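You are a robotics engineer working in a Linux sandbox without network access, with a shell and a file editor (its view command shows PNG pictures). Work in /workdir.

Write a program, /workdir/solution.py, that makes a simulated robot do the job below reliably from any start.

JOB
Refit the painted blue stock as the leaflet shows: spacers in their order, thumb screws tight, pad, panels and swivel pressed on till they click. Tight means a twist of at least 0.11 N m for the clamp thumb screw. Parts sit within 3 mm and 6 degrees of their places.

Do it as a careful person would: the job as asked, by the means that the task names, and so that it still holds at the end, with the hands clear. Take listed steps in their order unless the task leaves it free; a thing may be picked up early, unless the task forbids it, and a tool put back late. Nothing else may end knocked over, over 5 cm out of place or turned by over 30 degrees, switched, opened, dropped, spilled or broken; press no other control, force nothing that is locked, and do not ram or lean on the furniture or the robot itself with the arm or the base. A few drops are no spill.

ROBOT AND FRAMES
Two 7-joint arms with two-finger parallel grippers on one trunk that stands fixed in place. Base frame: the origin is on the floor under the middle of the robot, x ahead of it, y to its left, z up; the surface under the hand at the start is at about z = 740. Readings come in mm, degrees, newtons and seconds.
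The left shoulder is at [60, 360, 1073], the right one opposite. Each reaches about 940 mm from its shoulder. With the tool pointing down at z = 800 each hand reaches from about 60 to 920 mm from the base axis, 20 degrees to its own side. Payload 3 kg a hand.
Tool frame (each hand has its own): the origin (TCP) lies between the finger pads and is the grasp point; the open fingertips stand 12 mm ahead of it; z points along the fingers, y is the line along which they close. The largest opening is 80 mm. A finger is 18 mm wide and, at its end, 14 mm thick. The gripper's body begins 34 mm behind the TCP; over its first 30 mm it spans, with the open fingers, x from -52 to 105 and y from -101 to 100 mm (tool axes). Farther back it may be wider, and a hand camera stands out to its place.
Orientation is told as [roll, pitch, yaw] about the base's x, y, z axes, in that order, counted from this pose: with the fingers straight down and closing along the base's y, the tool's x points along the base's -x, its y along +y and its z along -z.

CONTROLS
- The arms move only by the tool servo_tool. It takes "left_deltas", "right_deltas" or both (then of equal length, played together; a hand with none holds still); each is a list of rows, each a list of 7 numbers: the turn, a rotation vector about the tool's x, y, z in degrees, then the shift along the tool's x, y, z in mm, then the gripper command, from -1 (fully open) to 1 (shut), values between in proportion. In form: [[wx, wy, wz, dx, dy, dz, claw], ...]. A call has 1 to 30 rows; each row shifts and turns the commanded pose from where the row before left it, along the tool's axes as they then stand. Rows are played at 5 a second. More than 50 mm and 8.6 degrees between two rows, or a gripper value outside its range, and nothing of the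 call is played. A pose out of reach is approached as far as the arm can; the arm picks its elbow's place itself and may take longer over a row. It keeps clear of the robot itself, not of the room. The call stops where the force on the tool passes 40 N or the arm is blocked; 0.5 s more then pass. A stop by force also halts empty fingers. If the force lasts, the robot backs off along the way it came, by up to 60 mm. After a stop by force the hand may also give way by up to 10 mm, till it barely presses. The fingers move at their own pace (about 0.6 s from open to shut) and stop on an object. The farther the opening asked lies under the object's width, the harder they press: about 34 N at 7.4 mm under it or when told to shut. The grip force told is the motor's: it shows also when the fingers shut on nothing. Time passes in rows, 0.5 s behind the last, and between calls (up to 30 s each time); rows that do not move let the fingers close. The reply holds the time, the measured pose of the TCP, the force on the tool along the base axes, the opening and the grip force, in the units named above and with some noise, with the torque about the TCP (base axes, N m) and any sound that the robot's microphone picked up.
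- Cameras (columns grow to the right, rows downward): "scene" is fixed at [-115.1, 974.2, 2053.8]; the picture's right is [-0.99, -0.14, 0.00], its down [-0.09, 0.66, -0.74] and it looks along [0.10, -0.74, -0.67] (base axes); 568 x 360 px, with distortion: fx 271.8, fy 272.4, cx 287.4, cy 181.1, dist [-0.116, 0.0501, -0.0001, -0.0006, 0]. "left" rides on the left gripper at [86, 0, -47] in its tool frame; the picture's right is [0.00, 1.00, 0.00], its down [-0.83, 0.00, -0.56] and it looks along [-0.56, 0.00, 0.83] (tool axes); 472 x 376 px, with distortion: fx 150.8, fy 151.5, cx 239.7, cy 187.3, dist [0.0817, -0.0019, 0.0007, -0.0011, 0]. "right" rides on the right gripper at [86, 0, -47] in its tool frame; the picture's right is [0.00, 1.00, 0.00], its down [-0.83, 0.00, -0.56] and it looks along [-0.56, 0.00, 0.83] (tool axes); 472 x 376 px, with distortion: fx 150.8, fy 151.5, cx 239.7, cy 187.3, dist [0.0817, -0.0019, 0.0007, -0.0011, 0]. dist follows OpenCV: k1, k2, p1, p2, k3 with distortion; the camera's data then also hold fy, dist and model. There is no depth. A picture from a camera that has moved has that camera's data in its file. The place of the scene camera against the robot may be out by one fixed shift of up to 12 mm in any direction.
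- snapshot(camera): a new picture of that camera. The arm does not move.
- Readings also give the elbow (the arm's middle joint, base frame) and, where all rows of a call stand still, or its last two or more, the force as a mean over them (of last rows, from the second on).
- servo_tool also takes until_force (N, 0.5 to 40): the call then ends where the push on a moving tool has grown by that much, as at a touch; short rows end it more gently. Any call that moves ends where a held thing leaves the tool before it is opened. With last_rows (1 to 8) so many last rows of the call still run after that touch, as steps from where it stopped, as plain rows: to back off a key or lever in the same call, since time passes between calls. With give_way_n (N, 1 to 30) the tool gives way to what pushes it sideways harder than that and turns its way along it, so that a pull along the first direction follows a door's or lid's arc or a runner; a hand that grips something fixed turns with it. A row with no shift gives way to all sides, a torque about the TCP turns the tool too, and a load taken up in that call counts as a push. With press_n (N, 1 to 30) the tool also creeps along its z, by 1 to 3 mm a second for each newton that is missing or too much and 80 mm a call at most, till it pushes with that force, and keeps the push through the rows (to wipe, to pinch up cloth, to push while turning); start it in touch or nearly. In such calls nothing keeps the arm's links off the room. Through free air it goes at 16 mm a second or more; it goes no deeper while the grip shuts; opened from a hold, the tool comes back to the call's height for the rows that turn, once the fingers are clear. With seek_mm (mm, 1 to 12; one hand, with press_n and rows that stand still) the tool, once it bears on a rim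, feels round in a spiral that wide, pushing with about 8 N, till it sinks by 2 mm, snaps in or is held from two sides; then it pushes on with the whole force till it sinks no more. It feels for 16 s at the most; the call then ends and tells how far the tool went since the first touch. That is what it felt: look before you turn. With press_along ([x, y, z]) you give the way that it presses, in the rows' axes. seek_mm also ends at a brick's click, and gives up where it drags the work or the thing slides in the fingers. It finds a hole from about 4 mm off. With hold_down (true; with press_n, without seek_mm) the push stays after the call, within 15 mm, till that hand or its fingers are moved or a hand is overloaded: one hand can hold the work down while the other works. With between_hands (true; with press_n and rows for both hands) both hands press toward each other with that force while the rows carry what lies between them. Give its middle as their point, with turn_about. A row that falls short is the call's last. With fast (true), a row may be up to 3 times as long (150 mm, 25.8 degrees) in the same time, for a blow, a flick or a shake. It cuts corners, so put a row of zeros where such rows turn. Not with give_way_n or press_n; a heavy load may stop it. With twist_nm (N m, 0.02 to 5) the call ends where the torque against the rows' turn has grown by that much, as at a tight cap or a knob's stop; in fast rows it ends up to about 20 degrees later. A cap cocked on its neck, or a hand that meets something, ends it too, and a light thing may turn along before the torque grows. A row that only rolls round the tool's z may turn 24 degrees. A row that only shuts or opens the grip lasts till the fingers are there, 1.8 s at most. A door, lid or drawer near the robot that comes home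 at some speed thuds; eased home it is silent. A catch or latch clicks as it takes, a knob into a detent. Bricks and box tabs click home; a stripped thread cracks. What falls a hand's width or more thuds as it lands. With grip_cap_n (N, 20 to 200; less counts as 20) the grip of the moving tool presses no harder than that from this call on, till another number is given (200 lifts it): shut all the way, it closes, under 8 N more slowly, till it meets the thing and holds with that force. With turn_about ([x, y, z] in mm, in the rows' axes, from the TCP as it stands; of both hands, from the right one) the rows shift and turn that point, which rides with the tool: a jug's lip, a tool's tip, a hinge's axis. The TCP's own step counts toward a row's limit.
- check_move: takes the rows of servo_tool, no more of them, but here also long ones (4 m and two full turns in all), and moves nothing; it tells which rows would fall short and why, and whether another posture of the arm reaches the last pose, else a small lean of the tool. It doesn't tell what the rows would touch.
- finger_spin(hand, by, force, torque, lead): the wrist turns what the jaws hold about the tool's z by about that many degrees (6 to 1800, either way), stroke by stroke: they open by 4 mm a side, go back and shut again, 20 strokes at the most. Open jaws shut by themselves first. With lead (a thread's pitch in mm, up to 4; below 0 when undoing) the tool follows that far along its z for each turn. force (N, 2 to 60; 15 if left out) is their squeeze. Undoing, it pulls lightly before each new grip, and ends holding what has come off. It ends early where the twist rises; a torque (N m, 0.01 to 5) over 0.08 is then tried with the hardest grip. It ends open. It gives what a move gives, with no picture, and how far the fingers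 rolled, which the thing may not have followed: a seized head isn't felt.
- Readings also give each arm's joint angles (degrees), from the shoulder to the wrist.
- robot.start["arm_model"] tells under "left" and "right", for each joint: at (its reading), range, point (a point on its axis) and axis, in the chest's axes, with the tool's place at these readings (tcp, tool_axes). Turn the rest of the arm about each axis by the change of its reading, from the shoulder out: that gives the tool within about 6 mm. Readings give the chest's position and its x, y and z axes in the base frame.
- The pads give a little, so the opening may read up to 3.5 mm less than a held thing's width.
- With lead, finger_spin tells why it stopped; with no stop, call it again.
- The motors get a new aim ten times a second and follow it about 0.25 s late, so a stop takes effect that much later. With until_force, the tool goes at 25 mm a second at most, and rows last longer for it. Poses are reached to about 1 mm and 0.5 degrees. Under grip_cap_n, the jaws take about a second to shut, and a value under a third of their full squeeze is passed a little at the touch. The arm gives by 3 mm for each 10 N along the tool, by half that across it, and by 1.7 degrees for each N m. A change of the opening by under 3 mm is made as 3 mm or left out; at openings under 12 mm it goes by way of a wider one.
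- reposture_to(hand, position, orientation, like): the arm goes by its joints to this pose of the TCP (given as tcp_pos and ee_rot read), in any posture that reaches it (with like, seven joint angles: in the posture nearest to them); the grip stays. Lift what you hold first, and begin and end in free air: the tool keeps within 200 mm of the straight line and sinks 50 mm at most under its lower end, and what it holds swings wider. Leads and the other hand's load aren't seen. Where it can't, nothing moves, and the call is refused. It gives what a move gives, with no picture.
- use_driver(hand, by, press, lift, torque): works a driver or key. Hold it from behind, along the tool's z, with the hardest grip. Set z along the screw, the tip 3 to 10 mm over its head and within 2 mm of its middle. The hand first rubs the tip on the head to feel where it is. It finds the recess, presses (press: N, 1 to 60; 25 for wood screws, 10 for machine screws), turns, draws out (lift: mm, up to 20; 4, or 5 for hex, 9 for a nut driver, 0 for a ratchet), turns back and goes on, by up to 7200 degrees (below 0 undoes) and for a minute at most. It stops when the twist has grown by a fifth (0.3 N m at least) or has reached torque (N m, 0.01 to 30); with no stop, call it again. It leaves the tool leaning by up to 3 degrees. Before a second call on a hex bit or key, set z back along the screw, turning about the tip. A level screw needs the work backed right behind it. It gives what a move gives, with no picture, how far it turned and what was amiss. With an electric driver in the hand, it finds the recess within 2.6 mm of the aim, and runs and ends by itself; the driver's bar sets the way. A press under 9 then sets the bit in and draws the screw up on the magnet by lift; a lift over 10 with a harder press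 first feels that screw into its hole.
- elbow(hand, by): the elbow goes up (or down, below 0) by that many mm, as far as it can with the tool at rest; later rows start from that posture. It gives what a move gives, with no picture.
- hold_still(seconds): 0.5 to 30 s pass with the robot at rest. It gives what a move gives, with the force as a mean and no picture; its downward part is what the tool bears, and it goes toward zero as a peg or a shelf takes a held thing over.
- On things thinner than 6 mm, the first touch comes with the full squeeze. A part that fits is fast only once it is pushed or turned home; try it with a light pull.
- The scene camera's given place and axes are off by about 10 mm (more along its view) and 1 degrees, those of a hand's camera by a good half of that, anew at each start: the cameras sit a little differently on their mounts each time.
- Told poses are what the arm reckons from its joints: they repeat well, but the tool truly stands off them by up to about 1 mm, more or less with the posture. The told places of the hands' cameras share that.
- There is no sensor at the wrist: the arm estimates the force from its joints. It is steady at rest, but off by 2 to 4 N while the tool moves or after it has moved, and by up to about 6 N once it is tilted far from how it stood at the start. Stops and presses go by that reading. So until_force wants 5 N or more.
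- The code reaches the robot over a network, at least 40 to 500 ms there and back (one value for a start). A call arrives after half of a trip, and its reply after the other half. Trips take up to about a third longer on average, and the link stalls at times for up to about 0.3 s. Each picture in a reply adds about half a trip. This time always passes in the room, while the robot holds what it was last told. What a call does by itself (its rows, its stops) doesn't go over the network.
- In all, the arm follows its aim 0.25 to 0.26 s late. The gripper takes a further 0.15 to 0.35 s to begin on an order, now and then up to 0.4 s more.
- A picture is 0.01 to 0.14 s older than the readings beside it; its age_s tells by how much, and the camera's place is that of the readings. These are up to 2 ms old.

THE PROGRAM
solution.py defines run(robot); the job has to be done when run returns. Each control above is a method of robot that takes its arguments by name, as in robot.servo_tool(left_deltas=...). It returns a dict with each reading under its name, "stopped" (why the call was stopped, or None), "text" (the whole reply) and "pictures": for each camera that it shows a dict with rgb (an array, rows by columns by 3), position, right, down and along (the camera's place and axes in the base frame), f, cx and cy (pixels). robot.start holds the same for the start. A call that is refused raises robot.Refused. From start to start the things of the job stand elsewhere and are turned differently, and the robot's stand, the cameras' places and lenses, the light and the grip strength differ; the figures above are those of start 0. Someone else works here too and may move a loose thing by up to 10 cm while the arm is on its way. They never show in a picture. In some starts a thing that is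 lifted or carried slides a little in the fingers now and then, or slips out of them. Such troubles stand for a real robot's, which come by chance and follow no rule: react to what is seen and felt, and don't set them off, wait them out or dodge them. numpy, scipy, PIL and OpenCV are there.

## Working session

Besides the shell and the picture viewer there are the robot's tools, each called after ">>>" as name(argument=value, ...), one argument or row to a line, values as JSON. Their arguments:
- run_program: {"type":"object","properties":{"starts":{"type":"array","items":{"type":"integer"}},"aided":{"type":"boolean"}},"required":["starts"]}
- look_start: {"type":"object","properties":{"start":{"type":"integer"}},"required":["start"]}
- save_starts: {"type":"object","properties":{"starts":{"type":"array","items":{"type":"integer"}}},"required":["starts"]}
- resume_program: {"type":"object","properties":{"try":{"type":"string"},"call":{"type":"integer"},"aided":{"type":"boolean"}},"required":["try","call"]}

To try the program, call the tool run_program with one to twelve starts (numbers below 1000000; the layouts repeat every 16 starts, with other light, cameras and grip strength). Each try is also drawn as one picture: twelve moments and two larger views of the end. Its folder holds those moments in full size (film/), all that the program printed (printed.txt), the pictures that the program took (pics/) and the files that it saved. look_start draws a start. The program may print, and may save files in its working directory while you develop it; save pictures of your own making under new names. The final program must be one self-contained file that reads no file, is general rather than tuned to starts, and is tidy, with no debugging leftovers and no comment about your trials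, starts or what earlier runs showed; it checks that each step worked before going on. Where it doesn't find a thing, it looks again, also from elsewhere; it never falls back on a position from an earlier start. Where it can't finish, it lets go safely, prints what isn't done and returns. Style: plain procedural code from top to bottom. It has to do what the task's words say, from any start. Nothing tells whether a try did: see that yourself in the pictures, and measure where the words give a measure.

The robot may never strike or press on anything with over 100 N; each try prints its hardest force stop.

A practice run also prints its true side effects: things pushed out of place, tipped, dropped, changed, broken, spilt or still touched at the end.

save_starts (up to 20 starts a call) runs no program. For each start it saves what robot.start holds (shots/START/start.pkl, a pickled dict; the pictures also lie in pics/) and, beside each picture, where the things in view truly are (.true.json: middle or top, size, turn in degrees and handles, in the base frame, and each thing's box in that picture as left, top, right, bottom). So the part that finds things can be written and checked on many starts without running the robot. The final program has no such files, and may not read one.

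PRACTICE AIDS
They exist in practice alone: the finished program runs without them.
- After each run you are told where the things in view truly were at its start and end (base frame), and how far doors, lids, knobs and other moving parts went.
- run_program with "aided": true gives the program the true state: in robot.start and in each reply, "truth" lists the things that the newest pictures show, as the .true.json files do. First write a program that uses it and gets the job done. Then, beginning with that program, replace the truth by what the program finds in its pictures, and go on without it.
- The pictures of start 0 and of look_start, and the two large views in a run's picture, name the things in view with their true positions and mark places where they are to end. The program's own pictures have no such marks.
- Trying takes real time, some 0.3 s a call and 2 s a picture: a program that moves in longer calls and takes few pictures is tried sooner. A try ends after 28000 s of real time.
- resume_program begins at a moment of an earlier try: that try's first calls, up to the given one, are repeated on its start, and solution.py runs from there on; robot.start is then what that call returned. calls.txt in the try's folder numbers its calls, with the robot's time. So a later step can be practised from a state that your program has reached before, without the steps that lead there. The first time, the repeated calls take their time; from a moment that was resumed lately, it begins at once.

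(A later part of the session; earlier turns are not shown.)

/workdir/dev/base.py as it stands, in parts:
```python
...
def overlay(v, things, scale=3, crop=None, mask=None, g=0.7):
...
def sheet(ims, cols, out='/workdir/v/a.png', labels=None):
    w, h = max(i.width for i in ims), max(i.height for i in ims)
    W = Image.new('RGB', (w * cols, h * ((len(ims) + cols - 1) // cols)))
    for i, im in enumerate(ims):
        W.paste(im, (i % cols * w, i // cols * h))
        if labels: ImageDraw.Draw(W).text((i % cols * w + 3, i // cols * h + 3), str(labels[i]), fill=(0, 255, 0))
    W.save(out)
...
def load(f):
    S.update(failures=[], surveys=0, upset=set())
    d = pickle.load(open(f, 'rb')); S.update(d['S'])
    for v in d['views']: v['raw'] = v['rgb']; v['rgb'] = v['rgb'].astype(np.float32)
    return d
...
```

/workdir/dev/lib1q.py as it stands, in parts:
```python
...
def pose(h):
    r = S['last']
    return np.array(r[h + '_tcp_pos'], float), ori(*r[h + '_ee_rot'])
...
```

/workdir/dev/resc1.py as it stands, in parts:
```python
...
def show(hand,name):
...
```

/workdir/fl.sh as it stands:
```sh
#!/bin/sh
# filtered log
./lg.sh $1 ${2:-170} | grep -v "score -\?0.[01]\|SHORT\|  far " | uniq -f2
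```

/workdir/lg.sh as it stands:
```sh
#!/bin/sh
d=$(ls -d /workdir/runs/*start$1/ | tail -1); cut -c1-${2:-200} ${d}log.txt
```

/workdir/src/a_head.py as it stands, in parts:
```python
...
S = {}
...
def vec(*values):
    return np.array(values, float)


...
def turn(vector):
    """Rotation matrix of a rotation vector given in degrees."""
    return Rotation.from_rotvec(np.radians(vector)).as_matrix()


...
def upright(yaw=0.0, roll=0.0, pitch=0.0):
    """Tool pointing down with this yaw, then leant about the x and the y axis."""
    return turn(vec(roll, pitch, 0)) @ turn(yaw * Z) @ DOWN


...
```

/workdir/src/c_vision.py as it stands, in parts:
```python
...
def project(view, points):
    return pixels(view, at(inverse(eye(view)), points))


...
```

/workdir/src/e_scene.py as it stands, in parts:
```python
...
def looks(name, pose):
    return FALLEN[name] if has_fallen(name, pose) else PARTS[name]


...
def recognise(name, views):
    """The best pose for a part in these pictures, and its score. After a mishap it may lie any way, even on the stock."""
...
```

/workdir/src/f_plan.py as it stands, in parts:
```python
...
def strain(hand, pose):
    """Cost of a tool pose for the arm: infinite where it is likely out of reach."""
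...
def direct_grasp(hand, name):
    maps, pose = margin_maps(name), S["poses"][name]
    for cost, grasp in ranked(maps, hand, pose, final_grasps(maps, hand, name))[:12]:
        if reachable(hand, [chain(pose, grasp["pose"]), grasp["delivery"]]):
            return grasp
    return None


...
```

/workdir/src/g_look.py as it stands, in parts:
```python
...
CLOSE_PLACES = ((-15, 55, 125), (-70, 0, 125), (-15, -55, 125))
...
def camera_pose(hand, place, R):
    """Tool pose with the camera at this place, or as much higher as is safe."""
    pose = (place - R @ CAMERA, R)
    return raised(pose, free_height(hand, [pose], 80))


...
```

```bash
cd /workdir && for s in 54 55; do ./fl.sh $s 170 | sed -n '/INJECTED SLIP white/,$p' | grep "white" | head -9; ls runs/076_start$s/fit*.pkl | tail -3; done; ./lg.sh 53 200| sed -n '/INJECTED SLIP rubber/,$p' | grep -v "score -\?0.[01]" | head -24; ls runs/076_start53/*.pkl | tail -32 | xargs -n1 basename | tr '\n' ' '
```

```text
 208   230   INJECTED SLIP white spacer near [   2.5 -239.1  841.4]
 208   234 TROUBLE <run_path>.Trouble: the white spacer has slipped ['f', 'refit', 'bring', 'slide_in', 'level', 'touch_down', 'travel', 'check_grip']
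 210   236 PART white spacer real 159
 210   236   recover white spacer
 222   243    fit white spacer score 0.22 at [   6.2 -337.2  760. ] yaw -0.8 tilt 90.0 | err [ 0.  -4.6 -3. ] true yaw 0.0 tilt 159 pics [43]
 234   252 TROUBLE <run_path>.Trouble: the white spacer is not where it was ['f', 'refit', 'f', 'recover', 'locate']
 236   257 PART white spacer real 175
 265   285   recover white spacer
 290   309    fit white spacer score 0.20 at [-189.8 -431.3  771.1] yaw 89.9 tilt 4.8 | err [-196.2  -98.5    8.1] true yaw 0.0 tilt 159 pics [59]
runs/076_start54/fit171.pkl
runs/076_start54/fit174.pkl
runs/076_start54/fit177.pkl
 169   188   INJECTED SLIP white spacer near [   3.  -286.4  842. ]
 169   192 TROUBLE <run_path>.Trouble: the white spacer has slipped ['f', 'refit', 'bring', 'slide_in', 'level', 'touch_down', 'travel', 'check_grip']
 171   194 PART white spacer real 166
 171   194   recover white spacer
 183   201    fit white spacer score 0.69 at [   5.9 -306.4  772. ] yaw -0.3 tilt 0.2 | err [-1.1  6.6 -0. ] true yaw 0.0 tilt 110 pics [36]
 207   221    fit white spacer score 0.72 at [   7.  -306.5  772.3] yaw -0.3 tilt 0.1 | err [-0.   6.6  0.3] true yaw 0.0 tilt 110 pics [42]
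 207   221 TROUBLE <run_path>.Trouble: the white spacer cannot be gripped for its seat ['f', 'refit', 'bring', 'fetch']
 209   226 PART white spacer real 188
 238   251   recover white spacer
runs/076_start55/fit154.pkl
runs/076_start55/fit164.pkl
runs/076_start55/fit170.pkl
1211  1684   INJECTED SLIP rubber panel near [ 91.5 152.7 844.9]
1211  1688 TROUBLE <run_path>.Trouble: the rubber panel has slipped ['f', 'refit', 'bring', 'drop_in', 'travel', 'check_grip']
1213  1690 PART rubber panel real 1128
1213  1690   recover rubber panel
1225  1699    fit rubber panel score 0.38 at [160.  157.6 741.4] yaw 69.4 tilt 4.2 | err [ 0.5 -0.1 -6.5] true yaw 159.0 tilt 180 pics [202]
1225  1699    fit rubber panel score 0.58 at [159.2 157.9 753.4] yaw -110.6 tilt 175.9 | err [-0.   0.   1.3] true yaw 159.0 tilt 180 pics [202]
1233  1711    fit rubber panel score 0.29 at [160.2 158.2 753. ] yaw -110.1 tilt 178.7 | err [-38.1 -50.5   0.9] true yaw 159.0 tilt 180 pics [205]
1233  1711    fit rubber panel score 0.29 at [160.2 158.2 753. ] yaw -110.1 tilt 178.7 | err [-38.1 -50.5   0.9] true yaw 159.0 tilt 180 pics [205]
1237  1717   carry rubber panel to [-100.   70.  760.] yaw -90
1237  1717   pick left rubber panel cost 2.8 lean [ 1.1 -0.7] yaw -20 at [ 0.   0.  -3.3] cant None
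1239  1723    MISSING ['rubber panel']
1239  1723 TROUBLE <run_path>.Trouble: the rubber panel has been moved ['f', 'refit', 'f', 'recover', 'rearrange', 'f', 'carry', 'f', 'pick', 'approach']
1241  1726 PART rubber panel real 1149
1241  1726   survey
1271  1752    leaflet [154. -84.   0.] -7.3 score 0.59
1271  1752    far rubber panel score 0.31 at [200.5 208.9 741.3] yaw 69.7 tilt 1.3 | err [ 1.9  0.2 -6.6] true yaw 159.0 tilt 180 pics [208]
1271  1752    far rubber panel score 0.47 at [200.3 209.  753.4] yaw -110.3 tilt 178.6 | err [1.8 0.3 1.3] true yaw 159.0 tilt 180 pics [208]
1271  1752   recover rubber panel
1274  1763       SHORT left [0.6 2.1 2.6] at [816.4 420.3 834. ] [-0.4, -0.2, 95.1] J [-1.5, 54.7, -4.4, 69.6, 4.1, 55.3, 88.7] F [ 0.5 -0.2 -0.2]
1277  1766 TROUBLE <run_path>.Trouble: the left hand cannot get a close look ['f', 'refit', 'f', 'recover', 'locate', 'close_views']
1279  1768 PART rubber panel real 1171
1279  1768   survey
1309  1795    leaflet [154. -84.   0.] -7.3 score 0.58
1309  1795    far rubber panel score 0.34 at [199.9 209.1 741.5] yaw 69.5 tilt 0.7 | err [ 1.4  0.4 -6.4] true yaw 159.0 tilt 180 pics [216]
state0115.pkl state0138.pkl state0190.pkl state0334.pkl state0405.pkl state0536.pkl state0572.pkl state0661.pkl state0728.pkl state0763.pkl state0929.pkl state1013.pkl state1102.pkl state1175.pkl state1213.pkl state1241.pkl state1279.pkl state1316.pkl state1353.pkl state1392.pkl state1429.pkl state1465.pkl state1503.pkl survey021.pkl survey214.pkl survey222.pkl survey230.pkl survey238.pkl survey246.pkl survey254.pkl survey262.pkl survey270.pkl 
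```

```bash
cd /workdir && cat > dev/w4.py <<'E'
exec(open('dev/base.py').read())
ims=[]
for f in sys.argv[1:]:
    d = load('runs/'+f+'.pkl'); name=d['name']; pose=d['result'][0]
    for v in d['views']:
        im = overlay(v, [(looks(name,pose), pose)], scale=2)
        uv = project(v,[pose[0]])[0]*2
        ims.append(im.crop((int(uv[0]-200),int(uv[1]-190),int(uv[0]+200),int(uv[1]+190))))
    ims += [Image.new('RGB',(400,380))]*(3-len(d['views']))
sheet(ims,3)
E
python3 dev/w4.py 076_start54/fit043 076_start55/fit042
```

```text
(no output)
```

View /workdir/v/a.png

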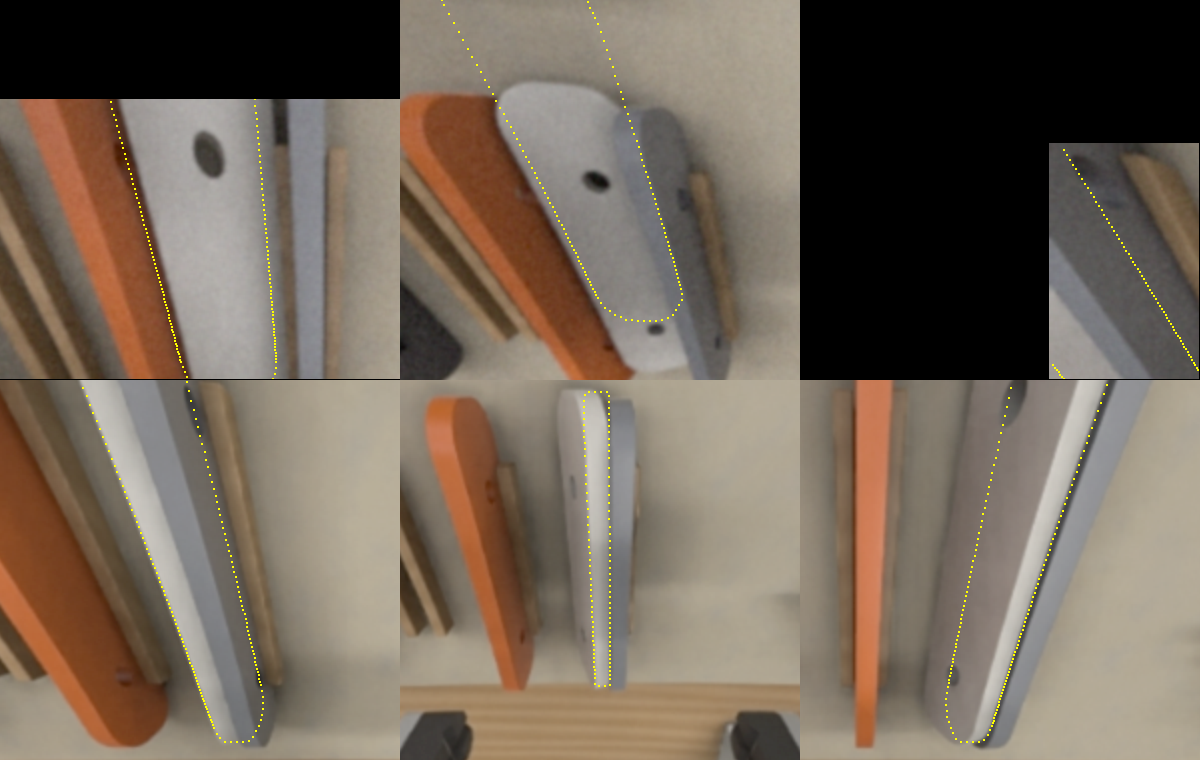

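```bash
cd /workdir && cat > /tmp/t4.py <<'E'
import sys; sys.argv=['x']
exec(open('/workdir/dev/resc1.py').read().split("if __name__")[0])
d=load('/workdir/runs/076_start53/survey214.pkl'); name='rubber panel'
S['poses'][name]=recognise(name,d['views'])[0]; centre=S['poses'][name][0]; hand='left'; print(centre)
for yaw,pitch in ((0,0),(0,-12),(0,-25),(50,0),(-50,0),(95,0),(-95,0),(50,-15),(-50,-15),(95,-15),(-95,-15),(-135,0),(-170,0),(-135,-10)):
    poses=[camera_pose(hand, centre + turn(yaw * Z) @ place, upright(yaw, 0, pitch)) for place in CLOSE_PLACES]
    print(yaw,pitch,[('%.0f'%min(strain(hand,p),99),'%.0f'%(p[0][2]-centre[2])) for p in poses])
show('left',name)
S['poses'][name]=(centre-vec(0,0,5),turn(70*Z)@turn(22*X)); print(direct_grasp('left',name) is not None)
E
python3 /tmp/t4.py
```

```text
[876.77 352.3  753.43]
0 0 [('99', '78'), ('99', '82'), ('99', '171')]
0 -12 [('99', '97'), ('5', '97'), ('99', '181')]
0 -25 [('99', '119'), ('2', '119'), ('99', '190')]
50 0 [('99', '78'), ('99', '104'), ('99', '78')]
-50 0 [('99', '104'), ('99', '78'), ('99', '105')]
95 0 [('3', '78'), ('99', '78'), ('99', '78')]
-95 0 [('99', '214'), ('99', '78'), ('0', '78')]
50 -15 [('3', '94'), ('4', '94'), ('99', '94')]
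-50 -15 [('99', '112'), ('3', '94'), ('3', '106')]
95 -15 [('5', '78'), ('6', '78'), ('99', '78')]
-95 -15 [('99', '202'), ('3', '78'), ('1', '78')]
-135 0 [('99', '137'), ('5', '104'), ('0', '78')]
-170 0 [('2', '78'), ('6', '78'), ('3', '78')]
-135 -10 [('3', '121'), ('3', '91'), ('1', '70')]
rubber panel left [200.29 208.95 753.43] giver grasps 18 offers 100 of 4368 1 4 s
     left [ 0.    0.52 -3.23] 56.5 z [ 0.   -0.26  0.97] lean (array([-73.39,   0.  ,   0.  ]), 24.146108451304922) wrist 43
     right [ 0.  0. 12.] 37 z [-0.5   0.   -0.87] lean (array([73.39, -0.  ,  0.  ]), 61.81321456798648) wrist -44
     cost 26.4 place [-100.   70.  760.]
True
```

```bash
cd /workdir && cp -r src src_c12 && ls && wc -l src/* && grep -n "def close_views" -A32 src/g_look*
```

```text
crop.py
dev
dg.py
ed.py
fl.sh
last.sh
lg.sh
mk.sh
mkall.sh
mont.py
opt.sh
pics
runs
shots
show_truth.py
solution.py
solution_fallback1.py
src
src_c11
src_c12
src_c7
src_c8
src_c9
src_v1
start0
v
   76 src/a_head.py
  157 src/b_motion.py
  176 src/c_vision.py
  163 src/d_shapes.py
  251 src/e_scene.py
  477 src/f_plan.py
  207 src/g_look.py
  195 src/h_handle.py
  246 src/i_seat.py
  142 src/j_run.py
 2090 total
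30:def close_views(hand, centre):
31-    """Pictures of a point from three sides, with the hand turned the way that lets it come nearest."""
32-    def cost(poses):
33-        return sum(min(strain(hand, pose), 60) + (pose[0][2] - centre[2]) / 4 for pose in poses)
34-
35-    choices = [[camera_pose(hand, centre + turn(yaw * Z) @ place, upright(yaw, 0, pitch)) for place in CLOSE_PLACES]
36-               for yaw, pitch in ((0, 0), (0, -12), (50, 0), (-50, 0), (95, 0), (-95, 0))]
37-    poses = min(choices, key=cost)
38-    nearest_first = sorted((poses, poses[::-1]), key=lambda order: np.linalg.norm(order[0][0] - tool(hand)[0]))[0]
39-    views = [view for pose in nearest_first for view in look(hand, pose)]
40-    if len(views) < 2:
41-        raise Trouble("the %s hand cannot get a close look" % hand)
42-    return views
43-
44-
45-def place_bench(stock):
46-    S["stock"] = stock
47-    S["bench"] = stock[0] * vec(1, 1, 0), turn(heading(stock[1][:, 0]) * Z)
48-    S["leaflet"], S["leaflet score"] = bench(vec(125, -50, 0)), 0.3
49-
50-
51-def find_stock():
52-    start = S["robot"].start["pictures"]
53-    views = [view_of(start[hand], hand, tool=tool(hand), jaws=opening(hand)) for hand in HANDS if hand in start]
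54-    for hand, y in (("left", 150), ("right", -150), ("left", 350), ("right", -350), (None, None)):
55-        pose, score = spot_stock(views)
56-        if score > 0.5:
57-            return place_bench(pose)
58-        if hand:
59-            move(other(hand), vec(450, -500 * SIDE[hand], 1100), upright())
60-            move(hand, vec(520, y, 1100), upright(), rest=1)
61-            views = [snap(hand)]
62-    raise Trouble("the stock is nowhere to be seen")
```

```bash
cd /workdir && cat src/a_head.py src/b_motion.py src/g_look.py; cat ed.py opt.sh mkall.sh
```

```text
"""Refits the blue butt stock: spacers, pad, cheek rest, thumb screws, panels and swivel.

Lengths are in mm. A pose is a pair (position, rotation matrix). The bench frame has the axes of
the stock and its origin on the floor under the place where the stock is first found.
"""
import contextlib
import itertools
import math
import re

import cv2
import numpy as np
from scipy.spatial import cKDTree
from scipy.spatial.transform import Rotation

X, Y, Z = np.eye(3)
DOWN = np.diag([-1.0, 1.0, -1.0])
HANDS = ("left", "right")
SIDE = {"left": 1.0, "right": -1.0}
S = {}


class Trouble(Exception):
    """A step did not work; it may be tried again."""


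# ---------------------------------------------------------------- geometry

def vec(*values):
    return np.array(values, float)


def unit(v):
    return v / np.linalg.norm(v)


def turn(vector):
    """Rotation matrix of a rotation vector given in degrees."""
    return Rotation.from_rotvec(np.radians(vector)).as_matrix()


def angle_of(R):
    return np.degrees(Rotation.from_matrix(R).as_rotvec())


def heading(v):
    return math.degrees(math.atan2(v[1], v[0]))


def wrap(angle):
    return (angle + 180.0) % 360.0 - 180.0


def upright(yaw=0.0, roll=0.0, pitch=0.0):
    """Tool pointing down with this yaw, then leant about the x and the y axis."""
    return turn(vec(roll, pitch, 0)) @ turn(yaw * Z) @ DOWN


def lean_and_yaw(R):
    """Splits a tool rotation into a lean (rotation vector) and a yaw."""
    axis = np.cross(-Z, R[:, 2])
    size = np.linalg.norm(axis)
    lean = axis / max(size, 1e-9) * math.degrees(math.atan2(size, -R[2, 2]))
    return lean, heading((turn(-lean) @ R @ DOWN)[:, 0])


def at(pose, points):
    return pose[0] + np.asarray(points, float) @ pose[1].T


def chain(a, b):
    return at(a, b[0]), a[1] @ b[1]


def inverse(pose):
    return -pose[1].T @ pose[0], pose[1].T


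# ---------------------------------------------------------------- moving the arms

STIFFNESS = 2.2


def call(name, **arguments):
    S["reply"] = getattr(S["robot"], name)(**arguments)
    return listen(S["reply"])


def listen(reply):
    """Keeps track of whether the part in work is latched: it snaps as it goes home and pops when it comes out."""
    for line in reply["text"].split("\n"):
        for sound in re.findall("snap|click|pop", line) if line.startswith("heard") else ():
            S["latched"] = sound != "pop"
    return reply


def tool(hand):
    reply = S["reply"]
    R = Rotation.from_euler("xyz", reply[hand + "_ee_rot"], degrees=True).as_matrix()
    return np.array(reply[hand + "_tcp_pos"], float), R @ DOWN


def force(hand):
    return np.array(S["reply"][hand + "_ft_force"], float)


def opening(hand):
    return S["reply"][hand + "_grip_width"]


def other(hand):
    return HANDS[hand == "left"]


def take_pose_as_aim(hand):
    S["command"][hand] = S["aim"][hand] = tool(hand)


def row(hand, spin=(0, 0, 0), shift=(0, 0, 0)):
    return [*map(float, spin), *map(float, shift), float(np.clip(1 - S["jaws"][hand] / 40, -1, 1))]


def rows_between(hand, start, end, step, spin=8.0):
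    whole = angle_of(start[1].T @ end[1])
    count = max(1, math.ceil(max(np.linalg.norm(end[0] - start[0]) / step, np.linalg.norm(whole) / spin)))
    shift = (end[0] - start[0]) / count
    return [row(hand, whole / count, (start[1] @ turn(whole * i / count)).T @ shift) for i in range(count)]


def move(hand, p, R=None, jaws=None, step=45.0, guard=None, rest=0, via=()):
    """Moves along straight lines; with guard it ends at a touch. Returns whether it was stopped."""
    start = S["command"][hand]
    p = np.asarray(p, float)
    R = S["aim"][hand][1] if R is None else R
    if jaws is not None:
        S["jaws"][hand] = jaws
    poses = [start, *via, (p, R)]
    rows = [r for a, b in zip(poses, poses[1:]) for r in rows_between(hand, a, b, step)] + [row(hand)] * rest
    extra = {"until_force": guard} if guard else {}
    for first in range(0, len(rows), 30):
        stopped = call("servo_tool", **{hand + "_deltas": rows[first:first + 30]}, **extra)["stopped"]
        if stopped:
            break
    now = tool(hand)
    if stopped:
        way = p - start[0]
        gentle = guard and "changed by" in stopped and not via and np.linalg.norm(angle_of(start[1].T @ R)) < 1.5
        reached = start[0] + way * ((now[0] - start[0]) @ way) / max(way @ way, 1e-9)
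        S["command"][hand] = (reached, R) if gentle else now
        S["aim"][hand] = (S["command"][hand][0], R if gentle else now[1])
        return True
    miss, twist = now[0] - p, angle_of(R.T @ now[1])
    far = np.linalg.norm(miss) > 1.5 or np.linalg.norm(twist) > 1.5
    share = 1.0 if far else 0.5
    S["command"][hand] = (p + share * miss, R @ turn(share * twist))
    S["aim"][hand] = (p, R)
    return False


def shift(hand, by, **options):
    return move(hand, S["aim"][hand][0] + by, **options)


def settle(hand, p, R=None, **options):
    """Moves, then corrects the small miss that is left. Returns whether it was stopped."""
    stopped = move(hand, p, R, **options)
    for _ in range(4):
        now = tool(hand)
        twist = np.linalg.norm(angle_of(S["aim"][hand][1].T @ now[1]))
        if stopped or (np.abs(now[0] - p).max() < 0.45 and twist < 0.35):
            break
        stopped = move(hand, p, guard=options.get("guard"))
    return stopped


def feel(hand, by, limit=5.0, step=1.5):
    """Creeps on until a touch; the aim then lies where the tool has got to. Returns how far that is."""
    start, R = S["aim"][hand]
    shift(hand, by, step=step, guard=limit)
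    went = (tool(hand)[0] - start) @ unit(by)
    S["aim"][hand] = (start + went * unit(by), R)
    return went


def press(hand, way, newtons, **options):
    R = S["aim"][hand][1]
    call("servo_tool", **{hand + "_deltas": [row(hand)] * 3}, press_n=newtons,
         press_along=[float(v) for v in R.T @ way], **options)
    S["aim"][hand] = (tool(hand)[0], R)
    S["command"][hand] = (tool(hand)[0] + way * newtons / STIFFNESS, R)


def shift_both(left, right, step=3.0):
    count = max(1, math.ceil(max(np.linalg.norm(left), np.linalg.norm(right)) / step))
    rows = {}
    for hand, by in zip(HANDS, (left, right)):
        p, R = S["command"][hand]
        rows[hand + "_deltas"] = [row(hand, shift=R.T @ by / count)] * count + [row(hand)] * 2
        S["command"][hand] = S["aim"][hand] = (p + by, R)
    if call("servo_tool", **rows)["stopped"]:
        raise Trouble("the two hands were stopped")


def both_places():
    return np.array([tool(hand)[0] for hand in HANDS])


def both_forces():
    return np.array([force(hand) for hand in HANDS])


def settle_both(goals, across):
    """Brings both hands to their goals and leaves their squeeze, along across, as it is."""
    for attempt in range(5):
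        misses = goals - both_places()
        misses += np.outer((misses @ across).mean() - misses @ across, across)
        if attempt and np.abs(misses).max() < 0.45:
            break
        shift_both(*misses)


def grip(hand, jaws):
    S["jaws"][hand] = jaws
    call("servo_tool", **{hand + "_deltas": [row(hand)]})
    return opening(hand)


def check_grip(hand):
    if hand in S["held"]:
        name, _, width, _ = S["held"][hand]
        if "left the tool" in (S["reply"]["stopped"] or "") or abs(opening(hand) - width) > 3:
            S["held"][hand][2] = math.inf
            raise Trouble("the %s has slipped" % name)


# ---------------------------------------------------------------- looking

STOCK_SIGHTS = ((0, 0, 0, 210), (60, 0, 0, 210), (0, 0, -25, 200), (0, -25, 0, 170), (-60, 0, 15, 190),
                (-120, 0, 0, 210), (-180, 0, -45, 210))
STATIONS = {"left": ((-130, 80, 15), (20, 130, 0), (20, 330, 0), (-130, 310, 15)),
            "right": ((-130, -140, 15), (20, -300, 0), (-130, -400, 15))}
STATION_SHIFTS = ((0, 0, 0), (-30, 60, -35), (25, -60, -35))
CLOSE_PLACES = ((-15, 55, 125), (-70, 0, 125), (-15, -55, 125))
SLIDES = (-14, 14, -28, 28)
BIG_FIRST = ("cheek rest", "recoil pad", *SPACERS, "carbon panel", "rubber panel", *SCREWS, "swivel")


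def camera_pose(hand, place, R):
    """Tool pose with the camera at this place, or as much higher as is safe."""
    pose = (place - R @ CAMERA, R)
    return raised(pose, free_height(hand, [pose], 80))


def look(hand, pose):
    """A list with the picture from this tool pose; it is empty where the arm does not reach."""
    if strain(hand, pose) == math.inf or not reachable(hand, [pose]):
        return []
    travel(hand, *pose, 80)
    shift(hand, 0.0, rest=1)
    return [snap(hand)]


def close_views(hand, centre):
    """Pictures of a point from three sides, with the hand turned the way that lets it come nearest."""
    def cost(poses):
        return sum(min(strain(hand, pose), 60) + (pose[0][2] - centre[2]) / 4 for pose in poses)

    choices = [[camera_pose(hand, centre + turn(yaw * Z) @ place, upright(yaw, 0, pitch)) for place in CLOSE_PLACES]
               for yaw, pitch in ((0, 0), (0, -12), (50, 0), (-50, 0), (95, 0), (-95, 0))]
    poses = min(choices, key=cost)
    nearest_first = sorted((poses, poses[::-1]), key=lambda order: np.linalg.norm(order[0][0] - tool(hand)[0]))[0]
    views = [view for pose in nearest_first for view in look(hand, pose)]
    if len(views) < 2:
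        raise Trouble("the %s hand cannot get a close look" % hand)
    return views


def place_bench(stock):
    S["stock"] = stock
    S["bench"] = stock[0] * vec(1, 1, 0), turn(heading(stock[1][:, 0]) * Z)
    S["leaflet"], S["leaflet score"] = bench(vec(125, -50, 0)), 0.3


def find_stock():
    start = S["robot"].start["pictures"]
    views = [view_of(start[hand], hand, tool=tool(hand), jaws=opening(hand)) for hand in HANDS if hand in start]
    for hand, y in (("left", 150), ("right", -150), ("left", 350), ("right", -350), (None, None)):
        pose, score = spot_stock(views)
        if score > 0.5:
            return place_bench(pose)
        if hand:
            move(other(hand), vec(450, -500 * SIDE[hand], 1100), upright())
            move(hand, vec(520, y, 1100), upright(), rest=1)
            views = [snap(hand)]
    raise Trouble("the stock is nowhere to be seen")


def calibrate(hand):
    """Finds how the hand's camera sits on its mount, and the stock with it, from all round the stock."""
    take_over(hand)
    for attempt in range(3):
        target = at(S["stock"], vec(0, -52 + (40 - 15 * attempt) * SIDE[hand], 19))
        views = []
        for yaw, roll, pitch, far in STOCK_SIGHTS:
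            turns = [upright(SIDE[hand] * yaw, SIDE[hand] * roll, share * pitch) for share in (1, 0.7)]
            poses = [camera_pose(hand, target - far * R @ SIGHT, R) for R in turns]
            views += look(hand, poses[0] if strain(hand, poses[0]) < math.inf else poses[1])
        S["mount"][hand], S["white"][hand] = np.zeros(6), board_colour(views)
        rough = spot_stock(views[:1])[0] or S["stock"]
        pose, support = fit(STOCK, rough, views, [covered(view) for view in views], vec(5, 5, 2, 0.5, 0.5, 2),
                            (10, 8, 6, 4, 2.5, 1.5, 1.5, 1.5), mount_play=5)
        if support > 0.6:
            return place_bench(pose)
    raise Trouble("the %s camera could not be checked against the stock" % hand)


def loose():
    return [name for name in BIG_FIRST if name in S["poses"] and name not in S["done"]]


def shows(view, name):
    """Whether a picture shows most of a part's place from well above."""
    pose = S["poses"][name]
    sight = eye(view)[0] - pose[0]
    uv = project(view, at(pose, PARTS[name]["pieces"][0]))
    return np.linalg.norm(sight) < 1.5 * sight[2] and np.mean(sample(masks_for(name, pose, [view])[0], uv, 1) == 0) > 0.6


def forget_missing(views, names):
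    """Forgets the places of parts that these pictures show to be gone. Returns whether there were any."""
    gone = []
    for name in names:
        pose, near = S["poses"][name], [view for view in views if shows(view, name)]
        if near and name != "swivel" and not on_stock(name, pose):
            share = agreement(looks(name, pose), pose, near, masks_for(name, pose, near))
            if share is not None and share < 0.08:
                gone.append(name)
    for name in gone:
        del S["poses"][name]
    return bool(gone)


def survey():
    """Looks over the whole bench for the leaflet and for the parts that are not where they were."""
    views, aside = [], STATION_SHIFTS[S["surveys"] % len(STATION_SHIFTS)]
    S["surveys"] += 1
    S["stale"] = False
    for hand in sorted(HANDS, key=lambda hand: abs(tool(hand)[0][1])):
        take_over(hand)
        for x, y, pitch in STATIONS[hand]:
            views += look(hand, camera_pose(hand, bench(vec(x, y, 985) + aside)[0], upright(0, 0, pitch)))
    leaflet, score = spot_leaflet(views)
    if score > S["leaflet score"]:
        S["leaflet"], S["leaflet score"] = leaflet, score
    forget_missing(views, loose())
    for name in BIG_FIRST:
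        if name not in S["poses"]:
            pose, score = recognise(name, views)
            if score > GOOD / 2:
                S["poses"][name] = pose


def refit_stock(views):
    """Updates the stock's pose; the parts on it ride along."""
    masks = [covered(view, standing()[1:]) for view in views]
    pose, support = fit(STOCK, S["stock"], views, masks, vec(3, 3, 1, 0.3, 0.3, 2), (7, 5, 3, 2, 1.5, 1.5))
    if support < 0.5:
        raise Trouble("the stock is not where it was")
    for name, part in S["poses"].items():
        if on_stock(name, part):
            S["poses"][name] = chain(pose, chain(inverse(S["stock"]), part))
    S["stock"] = pose


def look_at_seat(hand, name):
    views = close_views(hand, at(S["stock"], vec(0, np.clip(PARTS[name]["seat"][1], -150, 60), 25)))
    refit_stock(views)
    return views


def measure(name, views):
    """Refines a part's pose from close pictures. Returns whether it was there."""
    known, kind = S["poses"][name], PARTS[name]["kind"]
    guesses, free = [known], not on_stock(name, known)
    if free and kind == "plate":
        guesses += [(at(known, slide * X), known[1]) for slide in SLIDES]
    elif free and kind != "swivel" and not has_fallen(name, known):
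        level = turn((heading(known[1][:, 0]) if kind != "screw" else 0) * Z)
        slides = (0, *SLIDES) if kind == "cheek" else (0,)
        guesses += [(known[0] + slide * level[:, 1], level @ tilt) for tilt in usual_tilts(name) for slide in slides]
    pose, score = best_fit(name, guesses, views)
    if name in S["upset"] or (score < 2 * GOOD and len(guesses) > 1 and kind != "plate"):
        pose, score = max((pose, score), recognise(name, views), key=lambda result: result[1])
    if score < GOOD:
        del S["poses"][name]
        return False
    if name == "recoil pad" and name in S["upset"] and free:
        facing = max((pose, (pose[0], pose[1] @ turn(180 * Z))), key=lambda either: hole_darkness(either, views))
        pose = best_fit(name, [facing], views)[0]
    if kind == "screw" and abs(pose[1][2, 2]) < 0.9:
        across = unit(np.cross(pose[1][:, 2], Z))
        pose = pose[0], np.c_[np.cross(across, pose[1][:, 2]), across, pose[1][:, 2]]
    S["poses"][name] = pose
    return True


def locate(hand, name):
    """Measures a part from close by, following it where it lies a little way off."""
    for _ in range(3):
        expected = S["poses"][name][0]
        try:
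            views = close_views(hand, expected)
        except Trouble:
            del S["poses"][name]
            raise
        if not measure(name, views):
            pose, score = recognise(name, views)
            if score < GOOD / 2:
                break
            S["poses"][name] = pose
        elif np.linalg.norm(S["poses"][name][0] - expected) < 25:
            return
    S["poses"].pop(name, None)
    raise Trouble("the %s is not where it was" % name)


def look_in_hand(hand):
    """Refines the pose of the held part between the fingers, where it may have slid."""
    check_grip(hand)
    name, held = S["held"][hand][:2]
    if PARTS[name]["kind"] == "plate":
        return
    view = snap(hand)
    view.update(told=chain(inverse(view["tool"]), view["told"]), tool=(np.zeros(3), np.eye(3)))
    roll = 5 if PARTS[name]["kind"] == "panel" else 0.7
    fits = [fit(PARTS[name], (held[0] + slide * Z, held[1]), [view], [covered(view)], vec(0.6, 0.5, 2.5, roll, 2.5, 1),
                (4, 2.5, 1.5, 1.5)) for slide in (0, 3.5, 7)]
    pose, support = max(fits, key=lambda result: result[1] - 0.01 * np.linalg.norm(result[0][0] - held[0]))
    if support > 0.35:
        S["held"][hand][1] = pose
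import sys
def sub(f, a, b, n=1):
    f = f if '/' in f else [x for x in __import__('glob').glob('/workdir/src/%s_*.py' % f)][0]
    s = open(f).read()
    assert s.count(a) >= 1, ('missing', f, a)
    assert n == 0 or s.count(a) == n, ('count', s.count(a), f, a)
    open(f, 'w').write(s.replace(a, b))
def fn(f, name, text):
    import re
    f = [x for x in __import__('glob').glob('/workdir/src/%s_*.py' % f)][0]
    s = open(f).read()
    m = re.search(r'^def %s\(.*?(?=^\S|\Z)' % name, s, re.S | re.M)
    m2 = re.search(r'^def %s\(.*?\n(?=\n\n\S|\Z)' % name, s, re.S | re.M)
    assert m2, name
    end = m2.end()
    if not text: end = min(len(s), end + 2)
    open(f, 'w').write(s[:m2.start()] + (text.strip('\n') + '\n' if text else '') + s[end:])
#!/bin/sh
# usage: opt.sh 'python lines'  -> builds traced solution with options
cd /workdir; ./mkall.sh dev/trace.py; python3 - "$1" <<'P'
import sys
s=open('/workdir/solution.py').read().replace('#OPT', sys.argv[1]); open('/workdir/solution.py','w').write(s)
P
#!/bin/sh
cd /workdir; cat src/[a-j]_*.py "$@" > solution.py; python3 -m pyflakes solution.py 2>/dev/null | head; python3 -c "import ast;ast.parse(open('solution.py').read())"
```

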